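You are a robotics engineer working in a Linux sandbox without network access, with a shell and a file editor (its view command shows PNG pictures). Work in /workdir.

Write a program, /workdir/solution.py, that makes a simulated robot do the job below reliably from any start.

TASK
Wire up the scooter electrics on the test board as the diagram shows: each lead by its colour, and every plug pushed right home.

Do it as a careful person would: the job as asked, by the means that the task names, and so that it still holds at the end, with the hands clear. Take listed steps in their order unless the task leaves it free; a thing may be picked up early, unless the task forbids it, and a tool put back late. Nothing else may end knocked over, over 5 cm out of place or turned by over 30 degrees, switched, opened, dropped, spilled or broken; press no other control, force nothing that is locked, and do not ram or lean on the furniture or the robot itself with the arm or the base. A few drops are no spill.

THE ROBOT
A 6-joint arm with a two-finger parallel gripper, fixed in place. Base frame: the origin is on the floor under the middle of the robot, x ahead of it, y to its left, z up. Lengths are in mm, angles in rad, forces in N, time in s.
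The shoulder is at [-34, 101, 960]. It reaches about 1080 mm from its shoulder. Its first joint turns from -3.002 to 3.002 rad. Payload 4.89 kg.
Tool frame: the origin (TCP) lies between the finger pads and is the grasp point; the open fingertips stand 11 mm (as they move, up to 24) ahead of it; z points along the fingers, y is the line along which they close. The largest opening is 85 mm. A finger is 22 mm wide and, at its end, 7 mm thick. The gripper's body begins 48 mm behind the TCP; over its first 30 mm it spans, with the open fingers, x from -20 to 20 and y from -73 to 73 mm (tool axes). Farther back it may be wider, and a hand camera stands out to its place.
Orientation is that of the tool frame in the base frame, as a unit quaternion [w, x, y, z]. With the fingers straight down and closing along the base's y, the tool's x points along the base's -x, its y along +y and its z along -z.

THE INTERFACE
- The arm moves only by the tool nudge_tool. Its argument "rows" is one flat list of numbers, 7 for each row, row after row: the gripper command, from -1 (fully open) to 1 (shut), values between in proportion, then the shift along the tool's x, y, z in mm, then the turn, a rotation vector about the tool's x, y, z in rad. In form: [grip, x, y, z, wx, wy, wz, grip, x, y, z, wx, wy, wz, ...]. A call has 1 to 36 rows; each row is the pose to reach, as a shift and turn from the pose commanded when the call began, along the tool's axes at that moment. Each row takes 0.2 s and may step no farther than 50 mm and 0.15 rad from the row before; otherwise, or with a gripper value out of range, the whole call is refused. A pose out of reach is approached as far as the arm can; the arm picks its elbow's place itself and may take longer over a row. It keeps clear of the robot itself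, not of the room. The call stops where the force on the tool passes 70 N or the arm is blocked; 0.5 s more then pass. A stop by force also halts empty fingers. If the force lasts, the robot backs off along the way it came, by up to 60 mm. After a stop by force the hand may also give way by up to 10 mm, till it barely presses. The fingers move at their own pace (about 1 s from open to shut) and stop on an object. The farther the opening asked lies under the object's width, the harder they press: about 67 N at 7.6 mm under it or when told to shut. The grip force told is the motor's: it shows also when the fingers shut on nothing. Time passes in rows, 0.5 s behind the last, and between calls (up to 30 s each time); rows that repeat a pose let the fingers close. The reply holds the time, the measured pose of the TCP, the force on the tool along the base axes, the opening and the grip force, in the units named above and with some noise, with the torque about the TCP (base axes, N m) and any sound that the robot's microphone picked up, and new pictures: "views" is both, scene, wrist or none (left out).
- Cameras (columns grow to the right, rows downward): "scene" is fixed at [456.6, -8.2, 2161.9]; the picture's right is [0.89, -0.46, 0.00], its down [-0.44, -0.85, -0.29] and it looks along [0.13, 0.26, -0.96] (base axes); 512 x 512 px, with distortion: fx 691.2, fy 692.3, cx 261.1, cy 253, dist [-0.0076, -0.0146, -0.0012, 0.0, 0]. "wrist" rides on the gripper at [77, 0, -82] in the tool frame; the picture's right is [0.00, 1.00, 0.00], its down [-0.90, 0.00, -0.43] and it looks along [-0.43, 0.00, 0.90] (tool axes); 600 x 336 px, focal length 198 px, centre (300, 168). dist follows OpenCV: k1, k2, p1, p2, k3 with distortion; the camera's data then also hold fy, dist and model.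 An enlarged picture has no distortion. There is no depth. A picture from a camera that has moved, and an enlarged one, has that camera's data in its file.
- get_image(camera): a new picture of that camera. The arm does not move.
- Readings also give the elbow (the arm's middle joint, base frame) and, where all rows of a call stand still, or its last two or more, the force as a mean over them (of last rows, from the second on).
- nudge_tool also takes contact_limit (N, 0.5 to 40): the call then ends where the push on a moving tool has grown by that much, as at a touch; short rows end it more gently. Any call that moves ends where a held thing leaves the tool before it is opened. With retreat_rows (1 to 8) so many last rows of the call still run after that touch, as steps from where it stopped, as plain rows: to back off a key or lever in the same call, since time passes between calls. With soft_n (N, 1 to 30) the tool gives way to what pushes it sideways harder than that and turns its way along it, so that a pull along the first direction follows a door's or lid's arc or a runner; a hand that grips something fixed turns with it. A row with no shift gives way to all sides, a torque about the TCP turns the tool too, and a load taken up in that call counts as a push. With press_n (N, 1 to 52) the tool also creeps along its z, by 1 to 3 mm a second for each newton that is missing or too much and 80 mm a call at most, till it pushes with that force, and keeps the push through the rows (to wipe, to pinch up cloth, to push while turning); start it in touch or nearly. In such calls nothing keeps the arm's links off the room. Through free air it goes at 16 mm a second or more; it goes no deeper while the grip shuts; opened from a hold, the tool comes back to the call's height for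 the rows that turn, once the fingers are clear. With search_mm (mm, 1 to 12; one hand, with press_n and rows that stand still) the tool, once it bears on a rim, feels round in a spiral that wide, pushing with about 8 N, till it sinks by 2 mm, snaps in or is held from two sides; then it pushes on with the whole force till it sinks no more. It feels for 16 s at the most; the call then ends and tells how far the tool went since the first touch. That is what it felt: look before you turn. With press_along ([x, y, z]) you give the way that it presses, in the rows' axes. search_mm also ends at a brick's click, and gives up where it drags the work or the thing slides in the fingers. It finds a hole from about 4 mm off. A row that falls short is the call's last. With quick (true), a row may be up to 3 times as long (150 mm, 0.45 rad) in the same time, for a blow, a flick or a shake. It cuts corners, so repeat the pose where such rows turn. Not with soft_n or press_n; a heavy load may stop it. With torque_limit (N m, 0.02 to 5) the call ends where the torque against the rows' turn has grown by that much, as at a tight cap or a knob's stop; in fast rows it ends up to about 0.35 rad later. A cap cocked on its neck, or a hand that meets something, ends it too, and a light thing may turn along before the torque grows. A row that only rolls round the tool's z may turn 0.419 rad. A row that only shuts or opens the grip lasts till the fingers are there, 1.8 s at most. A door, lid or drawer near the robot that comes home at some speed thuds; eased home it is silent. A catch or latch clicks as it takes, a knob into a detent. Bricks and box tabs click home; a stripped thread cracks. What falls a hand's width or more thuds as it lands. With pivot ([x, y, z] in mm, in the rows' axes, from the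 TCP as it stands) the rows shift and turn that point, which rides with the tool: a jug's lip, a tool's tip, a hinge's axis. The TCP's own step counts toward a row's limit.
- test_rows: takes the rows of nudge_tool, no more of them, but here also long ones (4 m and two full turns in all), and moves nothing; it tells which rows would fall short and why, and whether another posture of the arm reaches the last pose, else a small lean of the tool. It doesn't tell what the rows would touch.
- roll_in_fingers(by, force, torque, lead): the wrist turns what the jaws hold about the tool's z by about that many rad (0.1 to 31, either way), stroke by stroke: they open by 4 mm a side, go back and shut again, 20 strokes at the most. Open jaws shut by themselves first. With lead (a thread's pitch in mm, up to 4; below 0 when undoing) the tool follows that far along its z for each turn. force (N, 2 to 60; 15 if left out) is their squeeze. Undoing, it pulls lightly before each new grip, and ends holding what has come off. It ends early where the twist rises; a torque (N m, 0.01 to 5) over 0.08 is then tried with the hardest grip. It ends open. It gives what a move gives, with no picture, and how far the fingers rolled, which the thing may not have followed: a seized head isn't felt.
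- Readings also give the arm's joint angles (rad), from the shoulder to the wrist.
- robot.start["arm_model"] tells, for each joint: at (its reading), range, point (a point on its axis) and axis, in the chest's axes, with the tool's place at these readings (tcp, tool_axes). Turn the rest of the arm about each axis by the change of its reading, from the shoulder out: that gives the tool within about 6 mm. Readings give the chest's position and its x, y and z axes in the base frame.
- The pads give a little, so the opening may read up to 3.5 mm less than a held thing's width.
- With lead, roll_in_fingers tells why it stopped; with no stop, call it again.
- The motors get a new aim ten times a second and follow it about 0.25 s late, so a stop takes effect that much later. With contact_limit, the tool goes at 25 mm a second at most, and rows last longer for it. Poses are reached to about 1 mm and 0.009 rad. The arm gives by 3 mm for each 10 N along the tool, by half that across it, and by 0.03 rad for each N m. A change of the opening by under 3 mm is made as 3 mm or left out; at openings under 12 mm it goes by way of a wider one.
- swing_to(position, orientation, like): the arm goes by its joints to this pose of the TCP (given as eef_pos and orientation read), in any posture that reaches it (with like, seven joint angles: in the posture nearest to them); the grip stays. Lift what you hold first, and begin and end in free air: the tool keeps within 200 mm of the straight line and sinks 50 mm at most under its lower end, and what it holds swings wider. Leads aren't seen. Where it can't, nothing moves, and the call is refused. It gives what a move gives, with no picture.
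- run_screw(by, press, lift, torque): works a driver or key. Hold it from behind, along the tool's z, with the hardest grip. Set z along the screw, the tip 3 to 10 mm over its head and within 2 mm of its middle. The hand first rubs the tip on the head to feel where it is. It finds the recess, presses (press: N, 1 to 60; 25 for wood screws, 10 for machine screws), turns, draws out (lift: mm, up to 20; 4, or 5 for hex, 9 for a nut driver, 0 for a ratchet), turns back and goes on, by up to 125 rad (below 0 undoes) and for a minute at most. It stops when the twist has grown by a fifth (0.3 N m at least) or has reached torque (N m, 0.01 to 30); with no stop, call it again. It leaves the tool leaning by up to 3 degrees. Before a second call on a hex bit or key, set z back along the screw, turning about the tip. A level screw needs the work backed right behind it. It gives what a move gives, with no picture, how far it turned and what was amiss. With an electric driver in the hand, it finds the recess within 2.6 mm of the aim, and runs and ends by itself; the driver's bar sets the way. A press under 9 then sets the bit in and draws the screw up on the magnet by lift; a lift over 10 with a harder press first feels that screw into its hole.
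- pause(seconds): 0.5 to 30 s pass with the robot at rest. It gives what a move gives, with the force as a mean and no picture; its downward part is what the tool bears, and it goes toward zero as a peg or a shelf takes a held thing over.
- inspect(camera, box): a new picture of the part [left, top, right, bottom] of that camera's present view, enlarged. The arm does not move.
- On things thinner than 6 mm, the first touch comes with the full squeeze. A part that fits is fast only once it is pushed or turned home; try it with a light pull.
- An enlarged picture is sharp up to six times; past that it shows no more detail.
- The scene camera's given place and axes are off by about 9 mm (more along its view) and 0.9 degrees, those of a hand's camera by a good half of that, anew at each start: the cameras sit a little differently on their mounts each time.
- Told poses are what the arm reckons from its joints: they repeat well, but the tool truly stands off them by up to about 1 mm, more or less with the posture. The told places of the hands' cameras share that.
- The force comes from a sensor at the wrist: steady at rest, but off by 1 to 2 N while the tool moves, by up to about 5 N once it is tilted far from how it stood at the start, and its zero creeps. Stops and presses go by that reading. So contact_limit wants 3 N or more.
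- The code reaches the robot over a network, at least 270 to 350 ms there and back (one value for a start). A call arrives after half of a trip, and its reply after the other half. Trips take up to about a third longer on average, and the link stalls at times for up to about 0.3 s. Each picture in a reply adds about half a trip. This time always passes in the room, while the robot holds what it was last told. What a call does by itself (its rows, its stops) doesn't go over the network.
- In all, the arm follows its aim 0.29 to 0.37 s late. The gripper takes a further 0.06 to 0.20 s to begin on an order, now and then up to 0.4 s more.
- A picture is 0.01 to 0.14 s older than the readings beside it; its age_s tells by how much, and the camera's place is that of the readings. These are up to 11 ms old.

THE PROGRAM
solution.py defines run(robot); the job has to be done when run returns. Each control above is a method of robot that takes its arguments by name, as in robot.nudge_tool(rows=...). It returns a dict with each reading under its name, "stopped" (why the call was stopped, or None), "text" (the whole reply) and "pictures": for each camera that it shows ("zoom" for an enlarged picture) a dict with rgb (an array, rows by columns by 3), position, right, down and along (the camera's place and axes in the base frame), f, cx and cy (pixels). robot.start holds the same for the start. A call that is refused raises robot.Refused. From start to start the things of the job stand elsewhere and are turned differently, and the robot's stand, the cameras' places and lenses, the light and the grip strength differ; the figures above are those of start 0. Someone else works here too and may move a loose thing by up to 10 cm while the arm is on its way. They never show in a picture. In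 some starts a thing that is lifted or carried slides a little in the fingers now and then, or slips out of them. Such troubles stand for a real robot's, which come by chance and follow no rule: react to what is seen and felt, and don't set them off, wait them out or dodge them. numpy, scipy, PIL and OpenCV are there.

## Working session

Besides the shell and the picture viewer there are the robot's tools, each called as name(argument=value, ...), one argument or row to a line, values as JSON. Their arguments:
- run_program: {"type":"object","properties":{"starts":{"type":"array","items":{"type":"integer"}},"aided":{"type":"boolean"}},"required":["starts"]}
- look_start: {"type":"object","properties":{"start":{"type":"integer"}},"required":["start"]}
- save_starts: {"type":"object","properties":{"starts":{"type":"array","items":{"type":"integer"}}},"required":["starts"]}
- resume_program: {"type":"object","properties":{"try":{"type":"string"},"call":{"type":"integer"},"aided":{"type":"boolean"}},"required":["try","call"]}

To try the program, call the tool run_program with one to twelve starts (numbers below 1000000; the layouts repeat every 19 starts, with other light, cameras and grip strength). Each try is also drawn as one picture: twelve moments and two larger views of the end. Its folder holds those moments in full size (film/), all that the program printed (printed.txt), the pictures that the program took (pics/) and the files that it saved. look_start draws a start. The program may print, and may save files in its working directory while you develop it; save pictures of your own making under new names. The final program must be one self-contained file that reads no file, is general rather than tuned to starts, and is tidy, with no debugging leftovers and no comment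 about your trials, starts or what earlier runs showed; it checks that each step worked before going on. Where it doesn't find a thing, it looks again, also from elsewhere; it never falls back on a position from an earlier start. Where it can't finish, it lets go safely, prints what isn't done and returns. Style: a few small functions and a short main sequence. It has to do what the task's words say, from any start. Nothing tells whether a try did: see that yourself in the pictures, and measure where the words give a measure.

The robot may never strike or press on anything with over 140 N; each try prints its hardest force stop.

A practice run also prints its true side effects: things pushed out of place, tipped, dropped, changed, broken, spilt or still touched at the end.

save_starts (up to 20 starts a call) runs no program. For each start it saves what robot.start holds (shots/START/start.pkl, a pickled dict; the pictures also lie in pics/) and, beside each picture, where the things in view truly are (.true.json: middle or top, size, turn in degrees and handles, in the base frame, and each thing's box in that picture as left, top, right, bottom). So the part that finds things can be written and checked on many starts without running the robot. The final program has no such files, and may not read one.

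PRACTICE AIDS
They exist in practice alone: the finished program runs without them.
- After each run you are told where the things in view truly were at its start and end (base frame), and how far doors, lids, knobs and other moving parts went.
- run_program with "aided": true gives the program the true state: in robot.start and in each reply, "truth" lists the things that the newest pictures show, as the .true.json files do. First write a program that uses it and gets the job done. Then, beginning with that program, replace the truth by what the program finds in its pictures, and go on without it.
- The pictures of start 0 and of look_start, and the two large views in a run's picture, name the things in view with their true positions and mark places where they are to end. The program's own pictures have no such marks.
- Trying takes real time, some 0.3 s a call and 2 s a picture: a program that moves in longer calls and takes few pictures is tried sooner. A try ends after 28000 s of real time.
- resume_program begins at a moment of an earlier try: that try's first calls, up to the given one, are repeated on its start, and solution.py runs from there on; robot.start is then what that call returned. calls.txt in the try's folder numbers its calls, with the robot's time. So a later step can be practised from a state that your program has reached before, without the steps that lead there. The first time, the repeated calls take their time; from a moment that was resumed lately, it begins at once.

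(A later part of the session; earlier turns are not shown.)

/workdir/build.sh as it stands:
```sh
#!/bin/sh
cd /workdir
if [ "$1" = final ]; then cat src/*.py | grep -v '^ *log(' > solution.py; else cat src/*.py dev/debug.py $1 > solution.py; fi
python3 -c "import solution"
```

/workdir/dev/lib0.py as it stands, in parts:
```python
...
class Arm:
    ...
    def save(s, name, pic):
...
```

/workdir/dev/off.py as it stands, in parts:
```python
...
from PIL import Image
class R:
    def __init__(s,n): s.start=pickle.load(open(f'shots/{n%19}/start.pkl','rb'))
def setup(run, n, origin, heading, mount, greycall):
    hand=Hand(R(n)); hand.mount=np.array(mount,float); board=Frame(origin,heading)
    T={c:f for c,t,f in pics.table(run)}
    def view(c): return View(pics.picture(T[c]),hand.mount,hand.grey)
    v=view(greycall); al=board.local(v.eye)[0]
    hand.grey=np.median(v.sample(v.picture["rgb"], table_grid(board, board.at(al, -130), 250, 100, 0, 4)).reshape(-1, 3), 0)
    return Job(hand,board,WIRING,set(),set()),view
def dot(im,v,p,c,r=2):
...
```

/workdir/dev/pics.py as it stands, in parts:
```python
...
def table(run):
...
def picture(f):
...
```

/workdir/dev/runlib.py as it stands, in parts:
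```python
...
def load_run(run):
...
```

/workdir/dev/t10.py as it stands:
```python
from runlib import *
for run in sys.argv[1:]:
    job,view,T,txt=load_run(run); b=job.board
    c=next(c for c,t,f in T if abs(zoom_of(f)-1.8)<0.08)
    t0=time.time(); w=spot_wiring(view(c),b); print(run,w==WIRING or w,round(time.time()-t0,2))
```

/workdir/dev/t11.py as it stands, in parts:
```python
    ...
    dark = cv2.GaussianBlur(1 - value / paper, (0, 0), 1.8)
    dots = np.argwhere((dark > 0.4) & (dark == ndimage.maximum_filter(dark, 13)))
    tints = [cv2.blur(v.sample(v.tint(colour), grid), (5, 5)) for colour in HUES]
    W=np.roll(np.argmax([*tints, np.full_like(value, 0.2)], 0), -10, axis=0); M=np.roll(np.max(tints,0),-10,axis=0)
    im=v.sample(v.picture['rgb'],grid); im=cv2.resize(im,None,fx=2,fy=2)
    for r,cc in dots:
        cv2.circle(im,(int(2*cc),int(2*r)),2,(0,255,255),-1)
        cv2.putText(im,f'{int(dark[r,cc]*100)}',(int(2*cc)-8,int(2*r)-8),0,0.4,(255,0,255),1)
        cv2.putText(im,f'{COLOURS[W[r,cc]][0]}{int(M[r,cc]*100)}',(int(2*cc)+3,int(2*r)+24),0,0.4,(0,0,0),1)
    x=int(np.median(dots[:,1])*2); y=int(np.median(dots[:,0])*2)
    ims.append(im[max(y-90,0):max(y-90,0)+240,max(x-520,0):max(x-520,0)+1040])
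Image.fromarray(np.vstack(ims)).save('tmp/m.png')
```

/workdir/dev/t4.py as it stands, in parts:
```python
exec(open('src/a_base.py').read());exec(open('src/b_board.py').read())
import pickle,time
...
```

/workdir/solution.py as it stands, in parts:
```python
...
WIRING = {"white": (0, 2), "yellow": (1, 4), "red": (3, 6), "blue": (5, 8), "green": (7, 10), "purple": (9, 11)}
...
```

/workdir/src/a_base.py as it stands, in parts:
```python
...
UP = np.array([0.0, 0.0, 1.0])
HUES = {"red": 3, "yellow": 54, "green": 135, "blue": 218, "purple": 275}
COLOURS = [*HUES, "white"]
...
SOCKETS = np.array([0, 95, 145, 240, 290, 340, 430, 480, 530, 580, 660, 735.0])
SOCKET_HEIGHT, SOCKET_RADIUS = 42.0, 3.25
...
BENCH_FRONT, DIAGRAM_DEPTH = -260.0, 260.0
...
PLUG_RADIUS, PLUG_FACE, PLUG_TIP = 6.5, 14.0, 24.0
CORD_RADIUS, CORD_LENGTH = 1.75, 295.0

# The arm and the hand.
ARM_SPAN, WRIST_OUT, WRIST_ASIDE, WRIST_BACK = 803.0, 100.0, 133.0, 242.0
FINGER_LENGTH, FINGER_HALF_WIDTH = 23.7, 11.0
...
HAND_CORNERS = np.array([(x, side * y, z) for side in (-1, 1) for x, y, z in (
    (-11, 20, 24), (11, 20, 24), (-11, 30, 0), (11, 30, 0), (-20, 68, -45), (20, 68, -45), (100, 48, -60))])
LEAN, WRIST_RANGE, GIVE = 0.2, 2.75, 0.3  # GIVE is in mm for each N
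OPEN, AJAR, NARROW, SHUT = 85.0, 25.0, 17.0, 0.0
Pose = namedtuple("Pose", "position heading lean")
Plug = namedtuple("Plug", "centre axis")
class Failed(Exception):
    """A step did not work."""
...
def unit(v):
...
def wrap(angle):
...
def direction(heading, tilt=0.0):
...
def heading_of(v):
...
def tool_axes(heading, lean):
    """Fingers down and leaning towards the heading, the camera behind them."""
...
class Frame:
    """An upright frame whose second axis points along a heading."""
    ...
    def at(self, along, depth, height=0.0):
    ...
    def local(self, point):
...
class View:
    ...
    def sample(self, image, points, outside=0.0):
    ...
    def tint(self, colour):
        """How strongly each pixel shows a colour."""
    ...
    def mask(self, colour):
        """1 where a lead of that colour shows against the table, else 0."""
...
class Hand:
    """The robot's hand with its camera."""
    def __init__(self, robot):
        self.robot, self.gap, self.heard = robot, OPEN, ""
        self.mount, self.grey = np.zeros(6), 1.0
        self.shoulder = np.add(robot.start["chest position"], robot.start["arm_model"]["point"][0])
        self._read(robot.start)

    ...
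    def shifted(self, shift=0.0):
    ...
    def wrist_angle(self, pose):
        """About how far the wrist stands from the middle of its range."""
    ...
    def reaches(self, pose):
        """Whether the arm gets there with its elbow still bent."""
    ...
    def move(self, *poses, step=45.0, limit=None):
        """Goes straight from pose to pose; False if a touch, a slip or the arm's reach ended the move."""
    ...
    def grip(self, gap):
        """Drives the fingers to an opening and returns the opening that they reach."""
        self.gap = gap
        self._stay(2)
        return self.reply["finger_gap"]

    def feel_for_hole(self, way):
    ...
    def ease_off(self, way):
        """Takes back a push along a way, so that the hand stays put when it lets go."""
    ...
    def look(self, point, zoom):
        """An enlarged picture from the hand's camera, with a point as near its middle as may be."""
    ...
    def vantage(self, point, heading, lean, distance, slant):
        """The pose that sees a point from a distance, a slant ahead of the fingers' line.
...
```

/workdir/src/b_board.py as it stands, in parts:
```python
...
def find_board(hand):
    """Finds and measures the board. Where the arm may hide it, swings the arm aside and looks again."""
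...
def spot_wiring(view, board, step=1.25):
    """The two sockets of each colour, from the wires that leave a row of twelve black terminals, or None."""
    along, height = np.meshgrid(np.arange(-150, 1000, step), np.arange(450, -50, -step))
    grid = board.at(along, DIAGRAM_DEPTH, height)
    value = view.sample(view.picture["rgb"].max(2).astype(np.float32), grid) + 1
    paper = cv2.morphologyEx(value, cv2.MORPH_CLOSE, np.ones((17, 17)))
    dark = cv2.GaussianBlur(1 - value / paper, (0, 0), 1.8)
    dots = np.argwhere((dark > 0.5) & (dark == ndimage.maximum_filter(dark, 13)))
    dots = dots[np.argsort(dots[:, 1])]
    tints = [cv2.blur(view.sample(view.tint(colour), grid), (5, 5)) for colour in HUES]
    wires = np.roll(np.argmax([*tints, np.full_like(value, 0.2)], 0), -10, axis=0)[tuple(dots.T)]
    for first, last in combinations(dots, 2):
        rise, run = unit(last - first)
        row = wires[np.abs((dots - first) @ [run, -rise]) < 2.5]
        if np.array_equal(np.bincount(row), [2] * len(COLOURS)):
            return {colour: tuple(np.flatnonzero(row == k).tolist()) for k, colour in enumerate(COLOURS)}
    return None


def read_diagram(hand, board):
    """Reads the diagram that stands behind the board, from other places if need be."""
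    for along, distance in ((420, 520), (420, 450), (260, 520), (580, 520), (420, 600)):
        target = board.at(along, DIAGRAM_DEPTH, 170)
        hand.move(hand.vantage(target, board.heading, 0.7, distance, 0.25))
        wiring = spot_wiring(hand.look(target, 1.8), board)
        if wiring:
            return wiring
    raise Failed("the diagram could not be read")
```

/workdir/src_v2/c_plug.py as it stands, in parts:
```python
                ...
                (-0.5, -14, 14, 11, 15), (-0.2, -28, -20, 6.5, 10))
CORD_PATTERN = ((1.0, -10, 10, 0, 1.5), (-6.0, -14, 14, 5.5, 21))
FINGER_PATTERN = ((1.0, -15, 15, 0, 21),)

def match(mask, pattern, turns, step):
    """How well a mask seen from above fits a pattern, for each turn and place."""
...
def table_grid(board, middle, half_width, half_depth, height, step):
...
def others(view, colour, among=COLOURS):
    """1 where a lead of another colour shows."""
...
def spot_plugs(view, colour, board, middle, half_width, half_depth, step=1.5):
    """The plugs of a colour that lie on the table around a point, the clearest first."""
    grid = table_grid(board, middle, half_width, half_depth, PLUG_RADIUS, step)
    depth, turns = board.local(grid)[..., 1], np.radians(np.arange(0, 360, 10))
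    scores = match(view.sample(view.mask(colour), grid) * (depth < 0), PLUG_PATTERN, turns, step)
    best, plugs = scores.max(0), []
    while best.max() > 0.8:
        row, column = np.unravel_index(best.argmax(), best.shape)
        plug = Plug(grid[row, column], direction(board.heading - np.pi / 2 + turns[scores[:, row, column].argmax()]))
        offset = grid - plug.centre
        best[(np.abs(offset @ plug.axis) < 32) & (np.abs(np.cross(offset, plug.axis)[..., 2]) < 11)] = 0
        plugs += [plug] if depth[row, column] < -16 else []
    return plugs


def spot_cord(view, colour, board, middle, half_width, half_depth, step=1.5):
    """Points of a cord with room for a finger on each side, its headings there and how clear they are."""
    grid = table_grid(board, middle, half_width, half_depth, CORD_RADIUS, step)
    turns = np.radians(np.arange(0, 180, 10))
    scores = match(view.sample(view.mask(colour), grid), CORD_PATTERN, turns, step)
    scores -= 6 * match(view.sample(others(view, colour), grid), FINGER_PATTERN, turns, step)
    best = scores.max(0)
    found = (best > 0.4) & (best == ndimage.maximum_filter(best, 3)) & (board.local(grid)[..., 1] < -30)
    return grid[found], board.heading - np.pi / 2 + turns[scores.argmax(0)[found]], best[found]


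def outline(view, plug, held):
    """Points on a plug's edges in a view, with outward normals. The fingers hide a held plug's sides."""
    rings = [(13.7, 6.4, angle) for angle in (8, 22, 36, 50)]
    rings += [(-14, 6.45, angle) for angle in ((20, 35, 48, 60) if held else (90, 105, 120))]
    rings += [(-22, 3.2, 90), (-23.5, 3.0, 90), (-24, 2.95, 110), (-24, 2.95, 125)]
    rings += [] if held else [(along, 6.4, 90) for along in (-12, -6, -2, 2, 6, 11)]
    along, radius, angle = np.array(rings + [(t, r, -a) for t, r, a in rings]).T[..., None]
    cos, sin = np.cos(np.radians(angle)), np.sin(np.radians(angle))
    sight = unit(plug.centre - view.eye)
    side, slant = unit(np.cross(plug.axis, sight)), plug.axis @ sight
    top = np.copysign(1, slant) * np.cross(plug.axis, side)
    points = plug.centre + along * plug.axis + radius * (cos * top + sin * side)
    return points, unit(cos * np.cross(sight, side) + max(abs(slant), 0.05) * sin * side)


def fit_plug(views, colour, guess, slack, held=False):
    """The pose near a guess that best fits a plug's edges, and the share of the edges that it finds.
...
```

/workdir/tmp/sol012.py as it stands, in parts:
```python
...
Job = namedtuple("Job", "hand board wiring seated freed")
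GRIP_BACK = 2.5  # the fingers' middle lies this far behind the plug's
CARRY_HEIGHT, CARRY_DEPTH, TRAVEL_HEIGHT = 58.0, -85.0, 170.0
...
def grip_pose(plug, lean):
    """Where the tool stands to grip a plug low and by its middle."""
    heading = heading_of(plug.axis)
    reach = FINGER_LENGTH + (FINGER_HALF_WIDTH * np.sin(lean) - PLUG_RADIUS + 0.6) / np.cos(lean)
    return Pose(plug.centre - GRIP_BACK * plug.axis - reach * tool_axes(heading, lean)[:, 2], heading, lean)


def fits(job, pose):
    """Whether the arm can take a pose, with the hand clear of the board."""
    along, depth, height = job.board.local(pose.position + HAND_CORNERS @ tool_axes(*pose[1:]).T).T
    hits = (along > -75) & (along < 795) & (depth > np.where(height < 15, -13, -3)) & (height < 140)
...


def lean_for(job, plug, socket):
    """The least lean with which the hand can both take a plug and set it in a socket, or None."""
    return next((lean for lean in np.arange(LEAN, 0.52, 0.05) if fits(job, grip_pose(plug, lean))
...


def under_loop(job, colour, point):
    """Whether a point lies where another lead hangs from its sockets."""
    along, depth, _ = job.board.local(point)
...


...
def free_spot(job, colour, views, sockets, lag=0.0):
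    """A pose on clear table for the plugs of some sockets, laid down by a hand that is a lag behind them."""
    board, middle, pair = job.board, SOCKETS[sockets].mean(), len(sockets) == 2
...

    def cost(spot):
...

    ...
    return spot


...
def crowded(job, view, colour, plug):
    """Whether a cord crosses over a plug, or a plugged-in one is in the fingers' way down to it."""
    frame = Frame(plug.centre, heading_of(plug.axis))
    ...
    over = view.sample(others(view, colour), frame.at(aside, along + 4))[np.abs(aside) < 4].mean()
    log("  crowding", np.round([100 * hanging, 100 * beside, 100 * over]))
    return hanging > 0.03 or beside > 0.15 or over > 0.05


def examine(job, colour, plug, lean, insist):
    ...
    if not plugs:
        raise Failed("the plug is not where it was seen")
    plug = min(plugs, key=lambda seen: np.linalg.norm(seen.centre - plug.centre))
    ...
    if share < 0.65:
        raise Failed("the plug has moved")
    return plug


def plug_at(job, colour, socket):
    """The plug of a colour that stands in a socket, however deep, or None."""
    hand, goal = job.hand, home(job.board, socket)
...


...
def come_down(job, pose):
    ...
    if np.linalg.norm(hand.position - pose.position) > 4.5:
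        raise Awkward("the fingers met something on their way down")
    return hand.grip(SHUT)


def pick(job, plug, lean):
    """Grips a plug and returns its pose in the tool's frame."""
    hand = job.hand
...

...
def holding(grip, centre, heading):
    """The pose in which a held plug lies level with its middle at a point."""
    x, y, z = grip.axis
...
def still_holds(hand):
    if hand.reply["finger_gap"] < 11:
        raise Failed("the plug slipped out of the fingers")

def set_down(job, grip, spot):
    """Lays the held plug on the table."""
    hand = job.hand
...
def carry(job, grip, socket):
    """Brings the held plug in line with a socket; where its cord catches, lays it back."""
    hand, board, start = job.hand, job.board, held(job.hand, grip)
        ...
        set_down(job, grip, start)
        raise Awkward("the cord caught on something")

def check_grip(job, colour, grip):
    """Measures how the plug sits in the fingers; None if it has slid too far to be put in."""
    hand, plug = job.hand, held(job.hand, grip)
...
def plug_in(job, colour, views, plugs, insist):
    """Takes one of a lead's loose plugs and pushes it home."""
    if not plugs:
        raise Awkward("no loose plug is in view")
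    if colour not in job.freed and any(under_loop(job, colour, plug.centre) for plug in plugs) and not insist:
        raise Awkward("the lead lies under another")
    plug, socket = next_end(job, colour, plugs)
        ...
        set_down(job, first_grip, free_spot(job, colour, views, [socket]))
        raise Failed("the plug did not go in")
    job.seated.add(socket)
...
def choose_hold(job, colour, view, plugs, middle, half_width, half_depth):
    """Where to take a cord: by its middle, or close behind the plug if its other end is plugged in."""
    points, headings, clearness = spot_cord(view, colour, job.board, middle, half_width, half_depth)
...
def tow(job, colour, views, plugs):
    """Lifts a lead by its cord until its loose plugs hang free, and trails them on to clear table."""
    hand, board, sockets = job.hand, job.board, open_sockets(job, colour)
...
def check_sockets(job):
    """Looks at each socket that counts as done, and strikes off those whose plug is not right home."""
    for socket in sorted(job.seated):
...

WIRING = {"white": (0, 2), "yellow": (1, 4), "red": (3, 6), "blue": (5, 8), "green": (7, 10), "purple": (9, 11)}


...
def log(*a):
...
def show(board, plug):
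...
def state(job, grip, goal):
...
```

View /workdir/tmp/m.png

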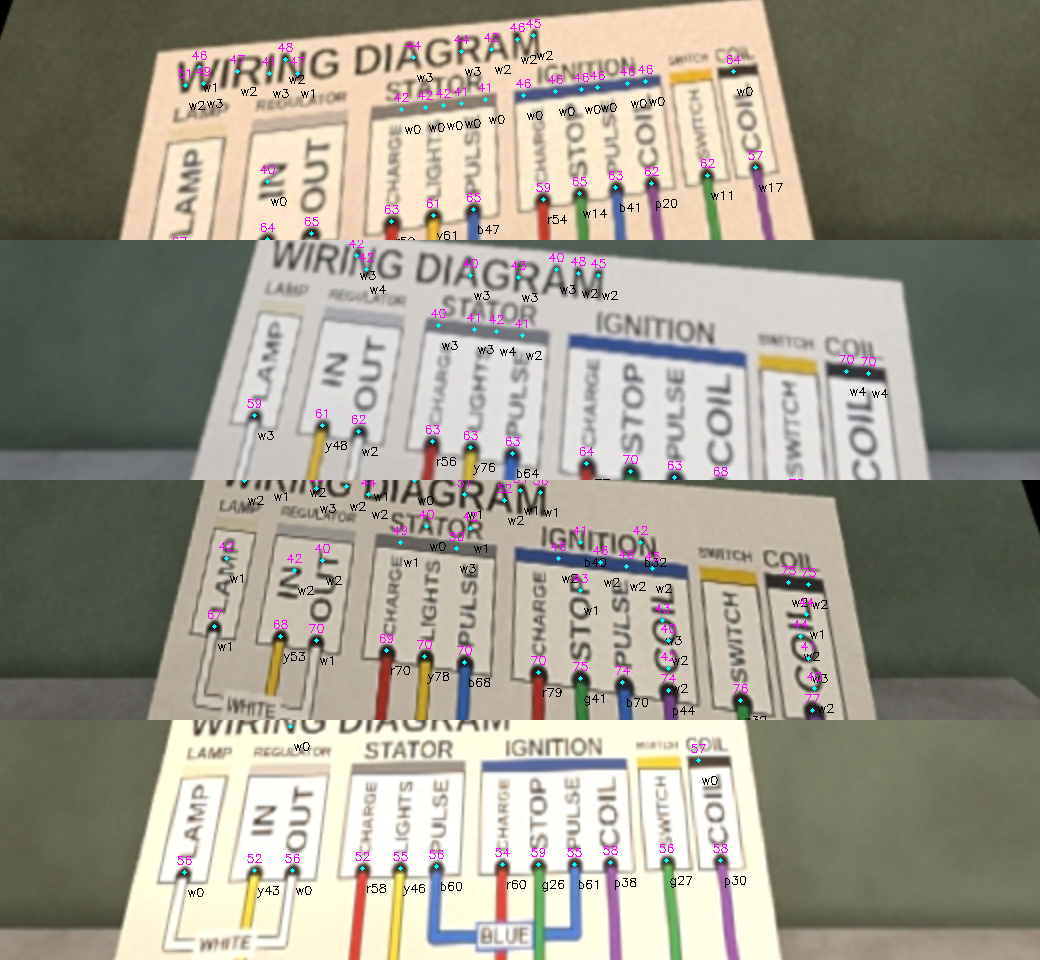

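```bash
cd /workdir && python3 - <<'E'
s=open('src/b_board.py').read()
a=s.index('    dots = np.argwhere((dark > 0.5)'); b=s.index('def read_diagram')
s=s[:a]+'''    dots = np.argwhere((dark > 0.4) & (dark == ndimage.maximum_filter(dark, 13)))
    dots = dots[np.argsort(dots[:, 1])]
    tints = [cv2.dilate(cv2.blur(view.sample(view.tint(colour), grid), (3, 5)), np.ones((1, 5))) for colour in HUES]
    wires = np.roll(np.argmax([*tints, np.full_like(value, 0.1)], 0), -10, axis=0)[tuple(dots.T)]
    rows = [np.abs((dots - a) @ (unit(b - a)[::-1] * [1, -1])) < 2.5 for a, b in combinations(dots, 2)]
    rows = [row for row in rows if np.array_equal(np.bincount(wires[row]), [2] * len(COLOURS))]
    if not rows:
        return None
    order = wires[max(rows, key=lambda row: dark[tuple(dots[row].T)].sum())]
    return {colour: tuple(np.flatnonzero(order == k).tolist()) for k, colour in enumerate(COLOURS)}


'''+s[b:]
open('src/b_board.py','w').write(s)

s=open('src/c_plug.py').read()
s=s.replace("(-6.0, -14, 14, 5.5, 21))","(-5.0, -14, 14, 5.5, 17))").replace("((1.0, -15, 15, 0, 21),)","((1.0, -15, 15, 0, 17),)")
s=s.replace("plugs += [plug] if depth[row, column] < -16 else []","plugs += [plug] if BENCH_FRONT + 10 < depth[row, column] < -16 else []")
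a=s.index('def spot_cord'); b=s.index('def outline')
s=s[:a]+'''def spot_cord(views, colour, board, middle, half_width, half_depth, step=1.5):
    """Points of a cord with room for a finger on each side, its headings there and how clear they are."""
    grid = table_grid(board, middle, half_width, half_depth, CORD_RADIUS, step)
    turns = np.radians(np.arange(0, 180, 10))
    scores = np.max([match(view.sample(view.mask(colour), grid), CORD_PATTERN, turns, step)
                     - 6 * match(view.sample(others(view, colour), grid), FINGER_PATTERN, turns, step)
                     for view in views], 0)
    best = scores.max(0)
    found = (best > 0.4) & (best == ndimage.maximum_filter(best, 3)) & (board.local(grid)[..., 1] < -30)
    if not found.any():
        raise Failed("the cord is nowhere free to take")
    return grid[found], board.heading - np.pi / 2 + turns[scores.argmax(0)[found]], best[found]


'''+s[b:]
open('src/c_plug.py','w').write(s)
E
cat > src/d_work.py <<'E'


# ---------------------------------------------------------------- planning

# seated: sockets that are done; freed: leads known to lie under no other; holds: where cords were taken.
Job = namedtuple("Job", "hand board wiring seated freed holds")
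GRIP_BACK = 2.5  # the fingers' middle lies this far behind the plug's
CARRY_HEIGHT, CARRY_DEPTH, TRAVEL_HEIGHT = 58.0, -85.0, 170.0
LOOP_DEPTH, CLEAR_DEPTH = -165.0, -195.0  # plugged-in leads hang out so far; clear of them and of the edge
SNAG = 7.0  # a pull that means a cord is caught


def home(board, socket):
    return Plug(board.at(SOCKETS[socket], -PLUG_FACE, SOCKET_HEIGHT), direction(board.heading))


def open_sockets(job, colour):
    return [socket for socket in job.wiring[colour] if socket not in job.seated]


def anchors(job, colour):
    return [home(job.board, socket).centre for socket in job.wiring[colour] if socket in job.seated]


def span_middle(job, colour):
    return SOCKETS[list(job.wiring[colour])].mean()


def grip_pose(plug, lean):
    """Where the tool stands to grip a plug low and by its middle."""
    heading = heading_of(plug.axis)
    reach = FINGER_LENGTH + (FINGER_HALF_WIDTH * np.sin(lean) - PLUG_RADIUS + 0.6) / np.cos(lean)
    return Pose(plug.centre - GRIP_BACK * plug.axis - reach * tool_axes(heading, lean)[:, 2], heading, lean)


def fits(job, pose):
    """Whether the arm can take a pose, with the hand clear of the board."""
    along, depth, height = job.board.local(pose.position + HAND_CORNERS @ tool_axes(*pose[1:]).T).T
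    hits = (along > -75) & (along < 795) & (depth > np.where(height < 15, -13, -3)) & (height < 140)
    return not hits.any() and job.hand.reaches(pose) and abs(job.hand.wrist_angle(pose)) < WRIST_RANGE


def lean_for(job, plug, socket):
    """The least lean with which the hand can both take a plug and set it in a socket, or None."""
    return next((lean for lean in np.arange(LEAN, 0.52, 0.05) if fits(job, grip_pose(plug, lean))
                 and job.hand.reaches(grip_pose(home(job.board, socket), lean))), None)


def under_loop(job, colour, point):
    """Whether a point lies where another lead hangs from its sockets."""
    along, depth, _ = job.board.local(point)
    spans = [SOCKETS[list(ends)] for other, ends in job.wiring.items()
             if other != colour and job.seated.issuperset(ends)]
    return any(np.hypot((along - span.mean()) / (np.ptp(span) / 2 + 20), depth / LOOP_DEPTH) < 1 for span in spans)


def next_end(job, colour, plugs, trailing):
    """A plug and its socket. The end that leads on the way goes first, so that the cord stays untwisted."""
    sockets = open_sockets(job, colour)
    plugs = sorted(plugs, key=lambda plug: job.board.local(plug.centre)[0])
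    rightwards = SOCKETS[sockets].mean() > np.mean([job.board.local(plug.centre)[0] for plug in plugs])
    side = -1 if rightwards != trailing else 0
    return plugs[side], sockets[side]


def free_spot(job, colour, views, sockets, lag=0.0):
    """A pose on clear table for the plugs of some sockets, laid down by a hand that is a lag behind them."""
    board, middle, pair = job.board, SOCKETS[sockets].mean(), len(sockets) == 2
    spread, stagger = (55, 2 * lag - CORD_LENGTH) if pair else (0, 0)
    masks = [others(view, colour) for view in views]
    patch = np.meshgrid(np.arange(-35 - spread, 36 + spread, 4.0), np.arange(-45 - stagger, 36, 3.0))

    def cost(spot):
        frame, grasp = Frame(spot.centre, heading_of(spot.axis)), spot.centre - lag * spot.axis
        landings = [Plug(frame.at(aside, -back), spot.axis) for aside in {-spread, spread} for back in {0, stagger}]
        if (board.local(grasp)[1] < BENCH_FRONT - 25
                or any(not -210 < board.local(plug.centre)[1] < -50 for plug in landings)
                or any(np.linalg.norm(grasp - anchor) + 25 * abs(wrap(heading_of(grasp - anchor) - frame.heading))
                       > CORD_LENGTH - lag - 10 for anchor in anchors(job, colour))):
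            return np.inf
        clutter = np.min([view.sample(mask, frame.at(*patch), 0.3) for view, mask in zip(views, masks)], 0).mean()
        unfit = any(lean_for(job, plug, sockets[0]) is None for plug in landings)
        way = np.linalg.norm(spot.centre - board.at(middle, -110))
        return 30 * clutter + way / 400 + (0.1 + 0.3 * pair) * abs(wrap(frame.heading - board.heading)) + 10 * unfit

    spot = min((Plug(board.at(along, depth, PLUG_RADIUS), direction(board.heading + turn))
                for along in np.r_[middle, np.arange(max(middle - 300, -160), middle + 300, 20)]
                for depth in (-100, -80, -120, -150, -180) for turn in (0, -0.75, 0.75, -1.5, 1.5)), key=cost)
    log("  spot", show(board, spot), round(cost(spot), 2))
    return spot


# ---------------------------------------------------------------- looking for leads

def fly_to(job, pose):
    """Goes to a pose high over the table, first rising clear of the board and of the robot itself."""
    hand = job.hand
    along, depth, height = job.board.local(hand.position)
    clear = job.board.at(along, max(depth, CLEAR_DEPTH), max(height, TRAVEL_HEIGHT))
    if not hand.move(hand.shifted(clear - hand.position), pose):
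        hand.move(pose)


def overview(job, along):
    target = job.board.at(along, -160)
    fly_to(job, job.hand.vantage(target, job.board.heading, 0.1, 330, 0.2))
    return job.hand.look(target, 1.5)


def table_grey(job):
    view = overview(job, 200)
    grid = table_grid(job.board, job.board.at(200, -130), 250, 100, 0, 4)
    return np.median(view.sample(view.picture["rgb"], grid).reshape(-1, 3), 0)


def find_plugs(job, colour):
    """Looks along the table until it has seen a lead's loose plugs: the views and the plugs."""
    wanted, views, best = len(open_sockets(job, colour)), [], []
    for along in sorted((40, 200, 370, 540, 700), key=lambda along: abs(along - span_middle(job, colour))):
        views.append(overview(job, along))
        best = max(best, spot_plugs(views[-1], colour, job.board, job.board.at(along, -150), 330, 160), key=len)
        if len(best) >= wanted:
            break
    log(colour, open_sockets(job, colour), [show(job.board, plug)[[0, 1, 3]].round() for plug in best], "t", job.hand.reply["t"])
    return views, best[:wanted]


def look_down(job, point, heading):
    fly_to(job, job.hand.vantage(point, heading, 0.0, 270, 0.05))
    return job.hand.look(point, 2.5)


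def crowded(job, view, colour, plug):
    """Whether a cord crosses over a plug, or a plugged-in one is in the fingers' way down to it."""
    frame = Frame(plug.centre, heading_of(plug.axis))
    aside, along = np.meshgrid(np.arange(-20, 20.1, 1.0), np.arange(-17, 10, 1.0))
    fixed = others(view, colour, [other for other in job.wiring if anchors(job, other)])
    hanging = np.mean([view.sample(fixed, frame.at(aside, along - 0.2 * up, up)) for up in (-3, 12, 27)])
    beside = view.sample(view.mask(colour), frame.at(aside, along))[np.abs(aside) > 11].mean()
    over = view.sample(others(view, colour), frame.at(aside, along + 4))[np.abs(aside) < 4].mean()
    log("  crowding", np.round([100 * hanging, 100 * beside, 100 * over]))
    return hanging > 0.03 or beside > 0.15 or over > 0.05


def examine(job, colour, plug, socket, insist):
    """Measures a loose plug from above and from behind: its pose, and the lean to take it with."""
    hand = job.hand
    heading = job.board.heading if lean_for(job, plug, socket) is None else heading_of(plug.axis)
    above = look_down(job, plug.centre, heading)
    plugs = spot_plugs(above, colour, job.board, plug.centre, 45, 45, 1.0)
    if not plugs:
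        raise Failed("the plug is not where it was seen")
    centre, axis = min(plugs, key=lambda seen: np.linalg.norm(seen.centre - plug.centre))
    plug, _ = max((fit_plug([above], colour, Plug(centre, way), [5, 5, 0.3, 0.3, 0.01]) for way in (axis, -axis)),
                  key=lambda fit: fit[1])
    lean = lean_for(job, plug, socket)
    if lean is None or crowded(job, above, colour, plug) and not insist:
        raise Failed("the fingers cannot get at the plug")
    pose = grip_pose(plug, lean)
    hand.move(pose._replace(position=pose.position + 75 * UP - 35 * plug.axis))
    behind = hand.look(plug.centre - 10 * plug.axis, 2.8)
    plug, share = fit_plug([above, behind], colour, plug, [5, 5, 5, 0.3, 0.1])
    log("  plug", show(job.board, plug), round(share, 2), "lean", round(lean, 2))
    if share < 0.65:
        raise Failed("the plug has moved")
    return plug, lean


def plug_at(job, colour, socket):
    """The plug of a colour that stands in a socket, however deep, or None."""
    hand, goal = job.hand, home(job.board, socket)
    fly_to(job, hand.vantage(goal.centre, job.board.heading, 0.1, 230, 0.1))
    view = hand.look(goal.centre, 4)
    plug, share = max((fit_plug([view], colour, Plug(goal.centre - out * goal.axis, goal.axis), [1, 4, 0.3, 0.1, 0.05])
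                       for out in (0, 5)), key=lambda fit: fit[1])
    log(" socket", socket, (job.board.axes @ (plug.centre - goal.centre)).round(1), show(job.board, plug)[3:], round(share, 2))
    return plug if share > 0.5 else None


# ---------------------------------------------------------------- handling plugs

def come_down(hand, pose, opening, least, most):
    """Lowers the open fingers gently round something and shuts them, to a gap between least and most."""
    hand.gap = opening
    hand.move(pose._replace(position=pose.position + 45 * UP))
    hand.move(pose, step=5, limit=5)
    log("  down", (hand.position - pose.position).round(1))
    if np.linalg.norm(hand.position - pose.position) > 4.5:
        raise Failed("the fingers met something on their way down")
    if not least < hand.grip(SHUT) < most:
        raise Failed(f"the fingers shut to {hand.reply['finger_gap']} mm")


def pick(job, plug, lean):
    """Grips a plug and returns its pose in the tool's frame."""
    hand = job.hand
    sunk = max(PLUG_RADIUS - job.board.local(plug.centre)[2], 0)
    plug = Plug(plug.centre + sunk * UP, plug.axis if abs(plug.axis[2]) > 0.1 else direction(heading_of(plug.axis)))
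    come_down(hand, grip_pose(plug, lean), AJAR, 11.5, 14)
    return Plug((plug.centre - hand.position) @ hand.axes, plug.axis @ hand.axes)


def held(hand, grip):
    return Plug(hand.position + hand.axes @ grip.centre, hand.axes @ grip.axis)


def holding(grip, centre, heading):
    """The pose in which a held plug lies level with its middle at a point."""
    _, y, z = grip.axis
    heading, lean = heading - np.arcsin(y), np.arctan2(z, -grip.axis[0])
    return Pose(centre - tool_axes(heading, lean) @ grip.centre, heading, lean)


def still_holds(hand):
    if hand.reply["finger_gap"] < 11:
        raise Failed("the plug slipped out of the fingers")


def set_down(job, grip, spot):
    """Lays the held plug on the table."""
    hand = job.hand
    hand.move(holding(grip, spot.centre + (CARRY_HEIGHT - PLUG_RADIUS) * UP, heading_of(spot.axis)),
              step=20, limit=2 * SNAG)
    hand.move(hand.shifted((PLUG_RADIUS - job.board.local(held(hand, grip).centre)[2]) * UP), step=5, limit=5)


def carry(job, grip, socket):
    """Brings the held plug in line with a socket; where its cord catches, lays it back."""
    hand, board, start = job.hand, job.board, held(job.hand, grip)
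    along, depth, _ = board.local(start.centre)
    goal = home(board, socket)
    free = hand.move(holding(grip, board.at(along, min(depth, -45), CARRY_HEIGHT), heading_of(start.axis)),
                     holding(grip, board.at(SOCKETS[socket], CARRY_DEPTH, CARRY_HEIGHT), board.heading),
                     holding(grip, goal.centre - 22 * goal.axis, board.heading), step=20, limit=SNAG)
    still_holds(hand)
    if not free:
        set_down(job, grip, start)
        raise Failed("the cord caught on something")


def check_grip(job, colour, grip):
    """Measures how the plug sits in the fingers; None if it has slid too far to be put in."""
    hand, plug = job.hand, held(job.hand, grip)
    view = hand.look(plug.centre + 5 * plug.axis, 4.2)
    seen, share = max((fit_plug([view], colour, Plug(plug.centre, direction(heading_of(plug.axis), tilt)),
                                [3, 2.5, 0.8, 0.015, 0.15], held=True) for tilt in (0, -0.25, 0.25)),
                      key=lambda fit: fit[1])
    log("  in hand", Frame(plug.centre, heading_of(plug.axis)).local(seen.centre).round(1), show(job.board, seen)[3:], round(share, 2))
    grip = Plug((seen.centre - hand.position) @ hand.axes, seen.axis @ hand.axes)
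    slid = abs((seen.centre - plug.centre) @ plug.axis)
    return grip if share > 0.55 and slid < 4 and 0.1 < holding(grip, seen.centre, 0).lean < 0.6 else None


def start_pin(job, grip, socket):
    """Sets the held plug's pin gently in a socket; returns how far the plug is still short of home."""
    hand, goal = job.hand, home(job.board, socket)
    hand.heard = ""
    hand.move(holding(grip, goal.centre - 14 * goal.axis, job.board.heading), step=4)
    hand.move(holding(grip, goal.centre - 4 * goal.axis, job.board.heading), step=1.5, limit=12)
    log("   at", state(job, grip, goal))
    still_holds(hand)
    if (goal.centre - held(hand, grip).centre) @ goal.axis > PIN_STARTED:
        hand.feel_for_hole(goal.axis)
        hand.ease_off(goal.axis)
        log("  felt", state(job, grip, goal))
    return (goal.centre - held(hand, grip).centre) @ goal.axis


def push_home(hand, way, short):
    """Pushes a plug that is so far short of home, ever harder till it snaps in; False if it does not."""
    end, gap = hand.position @ way + short, hand.reply["finger_gap"]
    for force in (28, 40, 52):
        if short > PIN_STARTED or hand.reply["finger_gap"] < gap - 3:
            return False
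        hand.move(hand.shifted((max(short, 0) + GIVE * force + 1) * way), step=1.5,
                  limit=force if force <= 40 else None)
        hand.ease_off(way)
        short = end - hand.position @ way
        log("  push", force, round(short, 1), hand.heard[7:], hand.reply["finger_gap"] if abs(hand.reply["finger_gap"] - 12.85) > 0.2 else "")
        if "snap" in hand.heard:
            return True
    return short < 0.5


def let_go(job):
    """Opens the fingers and draws them back."""
    hand = job.hand
    if hand.gap == SHUT:
        hand.grip(AJAR)
    if job.board.local(hand.position)[2] < 100:
        back = -hand.axes[:, 2]
        hand.move(hand.shifted(15 * back), hand.shifted(40 * back), hand.shifted(85 * back), step=25)


def press_in_place(job, colour):
    """Pushes home, by its shoulder, a plug that already stands in a lead's open socket; False if there is none."""
    hand = job.hand
    for socket in open_sockets(job, colour):
        plug, goal = plug_at(job, colour, socket), home(job.board, socket)
        if plug is not None:
            short = (goal.centre - plug.centre) @ goal.axis
            if short > PLUG_PLAY:
                neck = Plug(plug.centre - (PLUG_FACE + FINGER_HALF_WIDTH) * goal.axis, goal.axis)
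                come_down(hand, grip_pose(neck, lean_for(job, neck, socket) or LEAN), AJAR, 3, 11)
                hand.heard = ""
                if not push_home(hand, goal.axis, min(short + 2, PIN_STARTED)):
                    raise Failed("the plug did not go home")
            job.seated.add(socket)
            return True
    return False


def plug_in(job, colour, trailing, insist):
    """Takes one of a lead's loose plugs and pushes it home."""
    hand, way = job.hand, direction(job.board.heading)
    views, plugs = find_plugs(job, colour)
    if len(plugs) < len(open_sockets(job, colour)) and press_in_place(job, colour):
        return
    if not plugs:
        raise Failed("no loose plug is in view")
    if colour not in job.freed and any(under_loop(job, colour, plug.centre) for plug in plugs) and not insist:
        raise Failed("the lead lies under another")
    plug, socket = next_end(job, colour, plugs, trailing)
    first_grip = pick(job, *examine(job, colour, plug, socket, insist))
    carry(job, first_grip, socket)
    job.freed.add(colour)
    grip = check_grip(job, colour, first_grip)
    if grip is None or not push_home(hand, way, start_pin(job, grip, socket)):
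        still_holds(hand)
        hand.move(hand.shifted(-30 * way), step=5)
        set_down(job, first_grip, free_spot(job, colour, views, [socket]))
        raise Failed("the plug did not go in")
    job.seated.add(socket)


# ---------------------------------------------------------------- handling cords

def choose_hold(job, colour, cord, ends):
    """Where to take a cord: by its middle, or close behind the plug if its other end is plugged in."""
    points, headings, clearness = cord
    nearest = np.linalg.norm(points[:, None] - ends, axis=-1).min(1)
    overhang = BENCH_FRONT - job.board.local(points)[:, 1]
    tried = sum(np.linalg.norm(points - hold, axis=1) < 12 for hold in job.holds)
    costs = np.abs(nearest - (50 if anchors(job, colour) else 170)) + 40 * (1 - clearness)
    for k in np.argsort(costs + 25 * (np.abs(overhang - 10) < 12) + 25 * tried):
        for heading in sorted(headings[k] + np.array([0, np.pi]), key=lambda h: abs(wrap(h - job.board.heading))):
            for lean in (0.0, 0.25):
                height = 0.5 + FINGER_HALF_WIDTH * np.sin(lean) - 14 * (overhang[k] > 22)
                tips = points[k] + (height - CORD_RADIUS) * UP
                pose = Pose(tips - FINGER_LENGTH * tool_axes(heading, lean)[:, 2], heading, lean)
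                if fits(job, pose):
                    return points[k], pose
    raise Failed("the cord is out of the hand's reach")


def find_hold(job, colour, views, plugs):
    """Looks ever closer for a hold on a cord: its place, the hand's pose and the way to the nearest loose end."""
    board = job.board
    cord = spot_cord(views, colour, board, board.at(SOCKETS[-1] / 2, -180), 620, 180)
    behind = (anchors(job, colour) or [board.at(SOCKETS[-1] / 2, -1e5)])[0]
    ends = [plug.centre for plug in plugs] or [max(cord[0], key=lambda point: np.linalg.norm(point - behind))]
    point, pose = choose_hold(job, colour, cord, ends)
    for reach in (85, 25):
        cord = spot_cord([look_down(job, point, board.heading)], colour, board, point, reach, reach)
        point, pose = choose_hold(job, colour, cord, ends)
    return point, pose, min(ends - point, key=np.linalg.norm)


def tow(job, colour, insist):
    """Lifts a lead by its cord until its loose plugs hang free, and trails them on to clear table."""
    hand, board, pair = job.hand, job.board, not anchors(job, colour)
    views, plugs = find_plugs(job, colour)
    point, pose, ahead = find_hold(job, colour, views, plugs)
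    lag = max(CORD_LENGTH + 10 - np.linalg.norm(ahead), 150) if pair else min(np.linalg.norm(ahead), 90)
    if lag > 200 and not insist:
        raise Failed("the cord's middle is not free")
    spot = free_spot(job, colour, views, open_sockets(job, colour), lag)
    heading = pose.heading + wrap(heading_of(spot.axis) - heading_of(ahead))
    if pair:
        heading = min(heading_of(spot.axis) + np.array([-np.pi, np.pi]) / 2,
                      key=lambda h: abs(wrap(h - pose.heading)) + 2 * abs(wrap(h - board.heading)))
    log("  tow", board.local(point).round(), "lag", round(lag), "turn", round(wrap(heading - pose.heading), 2))
    job.holds.append(point)
    come_down(hand, pose, NARROW, 0.5, 4.5)
    tip = spot.centre + 30 * spot.axis + (FINGER_LENGTH - PLUG_RADIUS + 5) * UP
    arc = [Pose(tip + (lag + 30) * direction(heading_of(-spot.axis), angle), heading, pose.lean)
           for angle in np.linspace(np.pi / 2, 0, 7)]
    lifted = board.at(board.local(point)[0], CLEAR_DEPTH, lag + 85) if pair else arc[0].position
    if not hand.move(pose._replace(position=lifted), step=20, limit=SNAG):
        hand.move(pose, step=20, limit=SNAG)
        raise Failed("the cord caught on something")
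    job.freed.add(colour)
    hand.move(arc[0]._replace(position=arc[0].position + 30 * pair * UP), step=25)
    hand.move(*arc, step=20)


# ---------------------------------------------------------------- the job

def wire_one_end(job, colour):
    """Gets one more plug of a lead home. After setbacks it lays the lead elsewhere, or takes the other end."""
    done = len(job.seated)
    for attempt in range(14):
        try:
            if attempt % 3 == 2:
                tow(job, colour, insist=attempt > 5)
            else:
                plug_in(job, colour, trailing=attempt > 3 and attempt % 3 == 1, insist=attempt > 5)
        except (Failed, job.hand.robot.Refused) as trouble:
            log("  FAILED", trouble)
            print(f"The {colour} lead: {trouble}.")
        let_go(job)
        if len(job.seated) > done:
            return True
    return False


def check_sockets(job):
    """Looks at each socket that counts as done, and strikes off those whose plug is not right home."""
    for socket in sorted(job.seated):
        colour = next(colour for colour, ends in job.wiring.items() if socket in ends)
        plug = plug_at(job, colour, socket)
        if plug is None or job.board.local(plug.centre)[1] < -PLUG_FACE - PLUG_PLAY:
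            job.seated.remove(socket)


def wire_board(job):
    """Wires the leads from the middle of the board outwards, and goes over what is left."""
    for _ in range(3):
        for colour in sorted(job.wiring, key=lambda colour: abs(span_middle(job, colour) - SOCKETS[-1] / 2)):
            while open_sockets(job, colour) and wire_one_end(job, colour):
                pass
        check_sockets(job)
        if len(job.seated) == len(SOCKETS):
            break


def run(robot):
    hand = Hand(robot)
    try:
        job = Job(hand, find_board(hand), {}, set(), set(), [])
        hand.grey = table_grey(job)
        job.wiring.update(read_diagram(hand, job.board))
        wire_board(job)
        overview(job, SOCKETS[-1] / 2)
    except (Failed, robot.Refused) as trouble:
        print(f"Not done: {trouble}.")
        return
    left = [colour for colour in job.wiring if open_sockets(job, colour)]
    print(f"Not plugged in at both ends: {', '.join(left)}." if left else "All six leads are plugged in.")
E
python3 - <<'E'
s=open('src/a_base.py').read()
s=s.replace('''CORD_RADIUS, CORD_LENGTH = 1.75, 295.0
''','''PIN_STARTED, PLUG_PLAY = 8.7, 1.5  # short of home by less, its pin is in the hole; by less still, it is home
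CORD_RADIUS, CORD_LENGTH = 1.75, 295.0
''').replace('self.robot, self.gap, self.heard = robot, OPEN, ""','self.robot, self.gap, self.heard = robot, AJAR, ""')
open('src/a_base.py','w').write(s)
s=open('dev/off.py').read()
s=s.replace("WIRING,set(),set())","WIRING,set(),set(),[])").replace("class R:",'WIRING = {"white": (0, 2), "yellow": (1, 4), "red": (3, 6), "blue": (5, 8), "green": (7, 10), "purple": (9, 11)}\nclass R:')
open('dev/off.py','w').write(s)
E
./build.sh && python3 dev/t10.py runs/012_*
```

```text
runs/012_start10 True 0.19
runs/012_start13 True 0.2
runs/012_start19 True 0.18
runs/012_start2 True 0.15
runs/012_start8 True 0.17
runs/012_start9 True 0.16
```

```bash
cd /workdir && python3 - <<'E'
def sub(path, pairs):
    s=open(path).read()
    for a,b in pairs:
        assert s.count(a)==1,(path,a,s.count(a))
        s=s.replace(a,b)
    open(path,'w').write(s)
sub('src/d_work.py',[
('''    return not hits.any() and job.hand.reaches(pose) and abs(job.hand.wrist_angle(pose)) < WRIST_RANGE
''','''    cramped = np.linalg.norm((pose.position - job.hand.shoulder)[:2]) < ARM_FOLDED
    return not (hits.any() or cramped) and job.hand.reaches(pose) and abs(job.hand.wrist_angle(pose)) < WRIST_RANGE
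'''),
('''        if (board.local(grasp)[1] < BENCH_FRONT - 25
                or any(not -210 < board.local(plug.centre)[1] < -50 for plug in landings)
''','''        along, depth, _ = board.local(np.array([plug.centre for plug in landings])).T
        if (board.local(grasp)[1] < BENCH_FRONT - 25 or along.min() < -220 or depth.min() < -210 or depth.max() > -50
'''),
])
sub('src/a_base.py',[('ARM_SPAN, WRIST_OUT, WRIST_ASIDE, WRIST_BACK = 803.0, 100.0, 133.0, 242.0','ARM_SPAN, ARM_FOLDED, WRIST_OUT, WRIST_ASIDE, WRIST_BACK = 803.0, 300.0, 100.0, 133.0, 242.0')])
E
./build.sh && cat > dev/t12.py <<'E'
from runlib import *
import solution; solution.log=lambda *a: print(*a)
ims=[]
for run in sys.argv[1:]:
    job,view,T,txt=load_run(run); b=job.board
    L=txt.splitlines(); n=0
    for i,l in enumerate(L):
        m=re.match(r'(\w+) \[(\d+), (\d+)\] .* t ([\d.]+)',l)
        if m and 'lies under' in L[i+1] and n<3:
            n+=1
            col=m[1]; t=float(m[4]); c=max(c for c,tt,f in T if tt<=t+0.7); v=view(c)
            order=['red','blue','yellow','green','purple','white']
            job.seated.clear(); job.seated.update(s for o in order[:order.index(col)] for s in WIRING[o])
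            t0=time.time()
            plugs=spot_plugs(v,col,b,b.at(b.local(v.eye)[0],-150),330,160)[:2]
            cord=spot_cord([v],col,b,b.at(SOCKETS[-1]/2,-180),620,180)
            p,pose=choose_hold(job,col,cord,[q.centre for q in plugs])
            d=min(np.linalg.norm(q.centre-p) for q in plugs)
            print(run,col,c,b.local(p).round(),round(d),[under_loop(job,col,q.centre) for q in plugs],round(time.time()-t0,1),end=' ')
            free_spot(job,col,[v],list(WIRING[col]),max(305-d,150))
            if col=='white':
                im=np.ascontiguousarray(np.repeat((v.mask(col)*255).astype(np.uint8)[...,None],3,2))
                for q in cord[0]: dot(im,v,q,(255,0,0),1)
                dot(im,v,p,(0,255,0),4); ims.append(im[::-1,::-1])
while len(ims)%2: ims.append(ims[0]*0)
Image.fromarray(np.vstack([np.hstack(ims[i:i+2]) for i in range(0,len(ims),2)])).save('tmp/m.png')
E
python3 dev/t12.py runs/012_*
```

```text
runs/012_start10 purple 162 [ 424. -211.    2.] 151 [True, True] 0.8   spot [ 737.5 -120.     6.5    0.     0. ] 0.2
runs/012_start10 white 208 [ 262. -213.    2.] 155 [True, True] 0.8   spot [  40.  -120.     6.5    0.     0. ] 0.09
runs/012_start13 yellow 88 [ 166. -187.    2.] 170 [False, True] 0.8   spot [ 152.5 -100.     6.5    0.     0. ] 0.11
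runs/012_start13 purple 166 [ 403. -180.    2.] 119 [True, True] 0.8   spot [737.5 -80.    6.5   0.    0. ] 0.25
runs/012_start13 white 211 [ 284. -249.    2.] 156 [True, True] 0.8   spot [  40.  -120.     6.5    0.     0. ] 0.09
runs/012_start19 yellow 92 [ 238. -226.    2.] 166 [False, True] 0.7   spot [ 112.5 -100.     6.5    0.     0. ] 0.2
runs/012_start19 purple 171 [ 426. -238.    2.] 156 [True, True] 0.8   spot [ 717.5 -120.     6.5    0.     0. ] 0.17
runs/012_start19 white 217 [ 235. -226.    2.] 151 [True, True] 0.7   spot [  40.  -120.     6.5    0.     0. ] 0.09
runs/012_start2 purple 160 [ 433. -240.    2.] 147 [True, True] 0.7   spot [ 717.5 -120.     6.5    0.     0. ] 0.16
runs/012_start2 white 222 [ 339. -237.    2.] 156 [True, True] 0.7   spot [  20.  -120.     6.5    0.     0. ] 0.13
runs/012_start8 blue 58 [ 454. -283.    2.] 113 [False, False] 0.8   spot [175.  -80.    6.5   0.    0. ] 1.68
runs/012_start8 purple 295 [ 520. -189.    2.] 150 [True, True] 0.7   spot [ 717.5 -120.     6.5    0.     0. ] 0.17
runs/012_start8 purple 302 [ 522. -187.    2.] 149 [True, True] 0.8   spot [ 717.5 -120.     6.5    0.     0. ] 0.18
runs/012_start9 purple 159 [ 410. -200.    2.] 137 [True, True] 0.7   spot [ 737.5 -100.     6.5    0.     0. ] 0.2
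runs/012_start9 white 206 [ 325. -200.    2.] 140 [True, True] 0.7   spot [  40.  -120.     6.5    0.     0. ] 0.09
```

View /workdir/tmp/m.png

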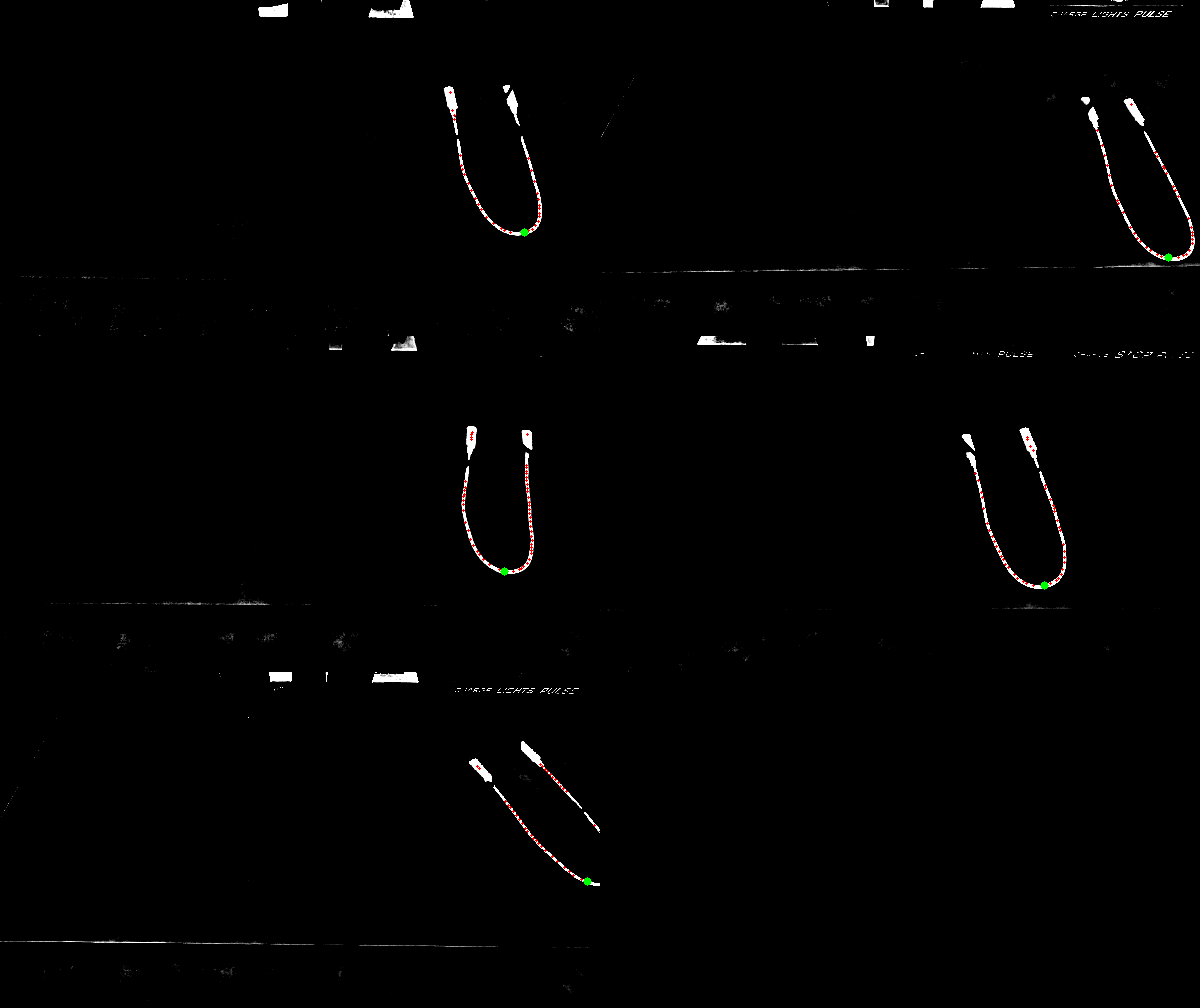

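```bash
cd /workdir && python3 - <<'E'
def sub(path, pairs):
    s=open(path).read()
    for a,b in pairs:
        assert s.count(a)==1,(path,a,s.count(a))
        s=s.replace(a,b)
    open(path,'w').write(s)
sub('src/d_work.py',[
('+ 40 * (1 - clearness)','- 50 * np.minimum(clearness, 0.75)'),
('costs + 25 * (np.abs(overhang - 10) < 12) + 25 * tried','costs + 35 * (np.abs(overhang - 8) < 14) + 25 * tried'),
])
sub('src/c_plug.py',[('(-5.0, -14, 14, 5.5, 17)','(-5.0, -14, 14, 4.4, 17)')])
E
./build.sh && python3 dev/t12.py runs/012_* | cut -c6-70
```

```text
012_start10 purple 162 [ 424. -211.    2.] 151 [True, True] 0.7  
012_start10 white 208 [ 262. -213.    2.] 155 [True, True] 0.7   
012_start13 yellow 88 [ 166. -187.    2.] 170 [False, True] 0.7  
012_start13 purple 166 [ 403. -180.    2.] 119 [True, True] 0.7  
012_start13 white 211 [ 284. -249.    2.] 156 [True, True] 0.7   
012_start19 yellow 92 [ 240. -225.    2.] 165 [False, True] 0.7  
012_start19 purple 171 [ 426. -238.    2.] 156 [True, True] 0.7  
012_start19 white 217 [ 235. -226.    2.] 151 [True, True] 0.7   
012_start2 purple 160 [ 433. -240.    2.] 147 [True, True] 0.7   
012_start2 white 222 [ 339. -237.    2.] 156 [True, True] 0.7   s
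012_start8 blue 58 [ 454. -283.    2.] 113 [False, False] 0.7   s
012_start8 purple 295 [ 520. -189.    2.] 150 [True, True] 0.7   
012_start8 purple 302 [ 520. -189.    2.] 150 [True, True] 0.8   
012_start9 purple 159 [ 410. -200.    2.] 137 [True, True] 0.7   
012_start9 white 206 [ 325. -200.    2.] 140 [True, True] 0.7   s
```

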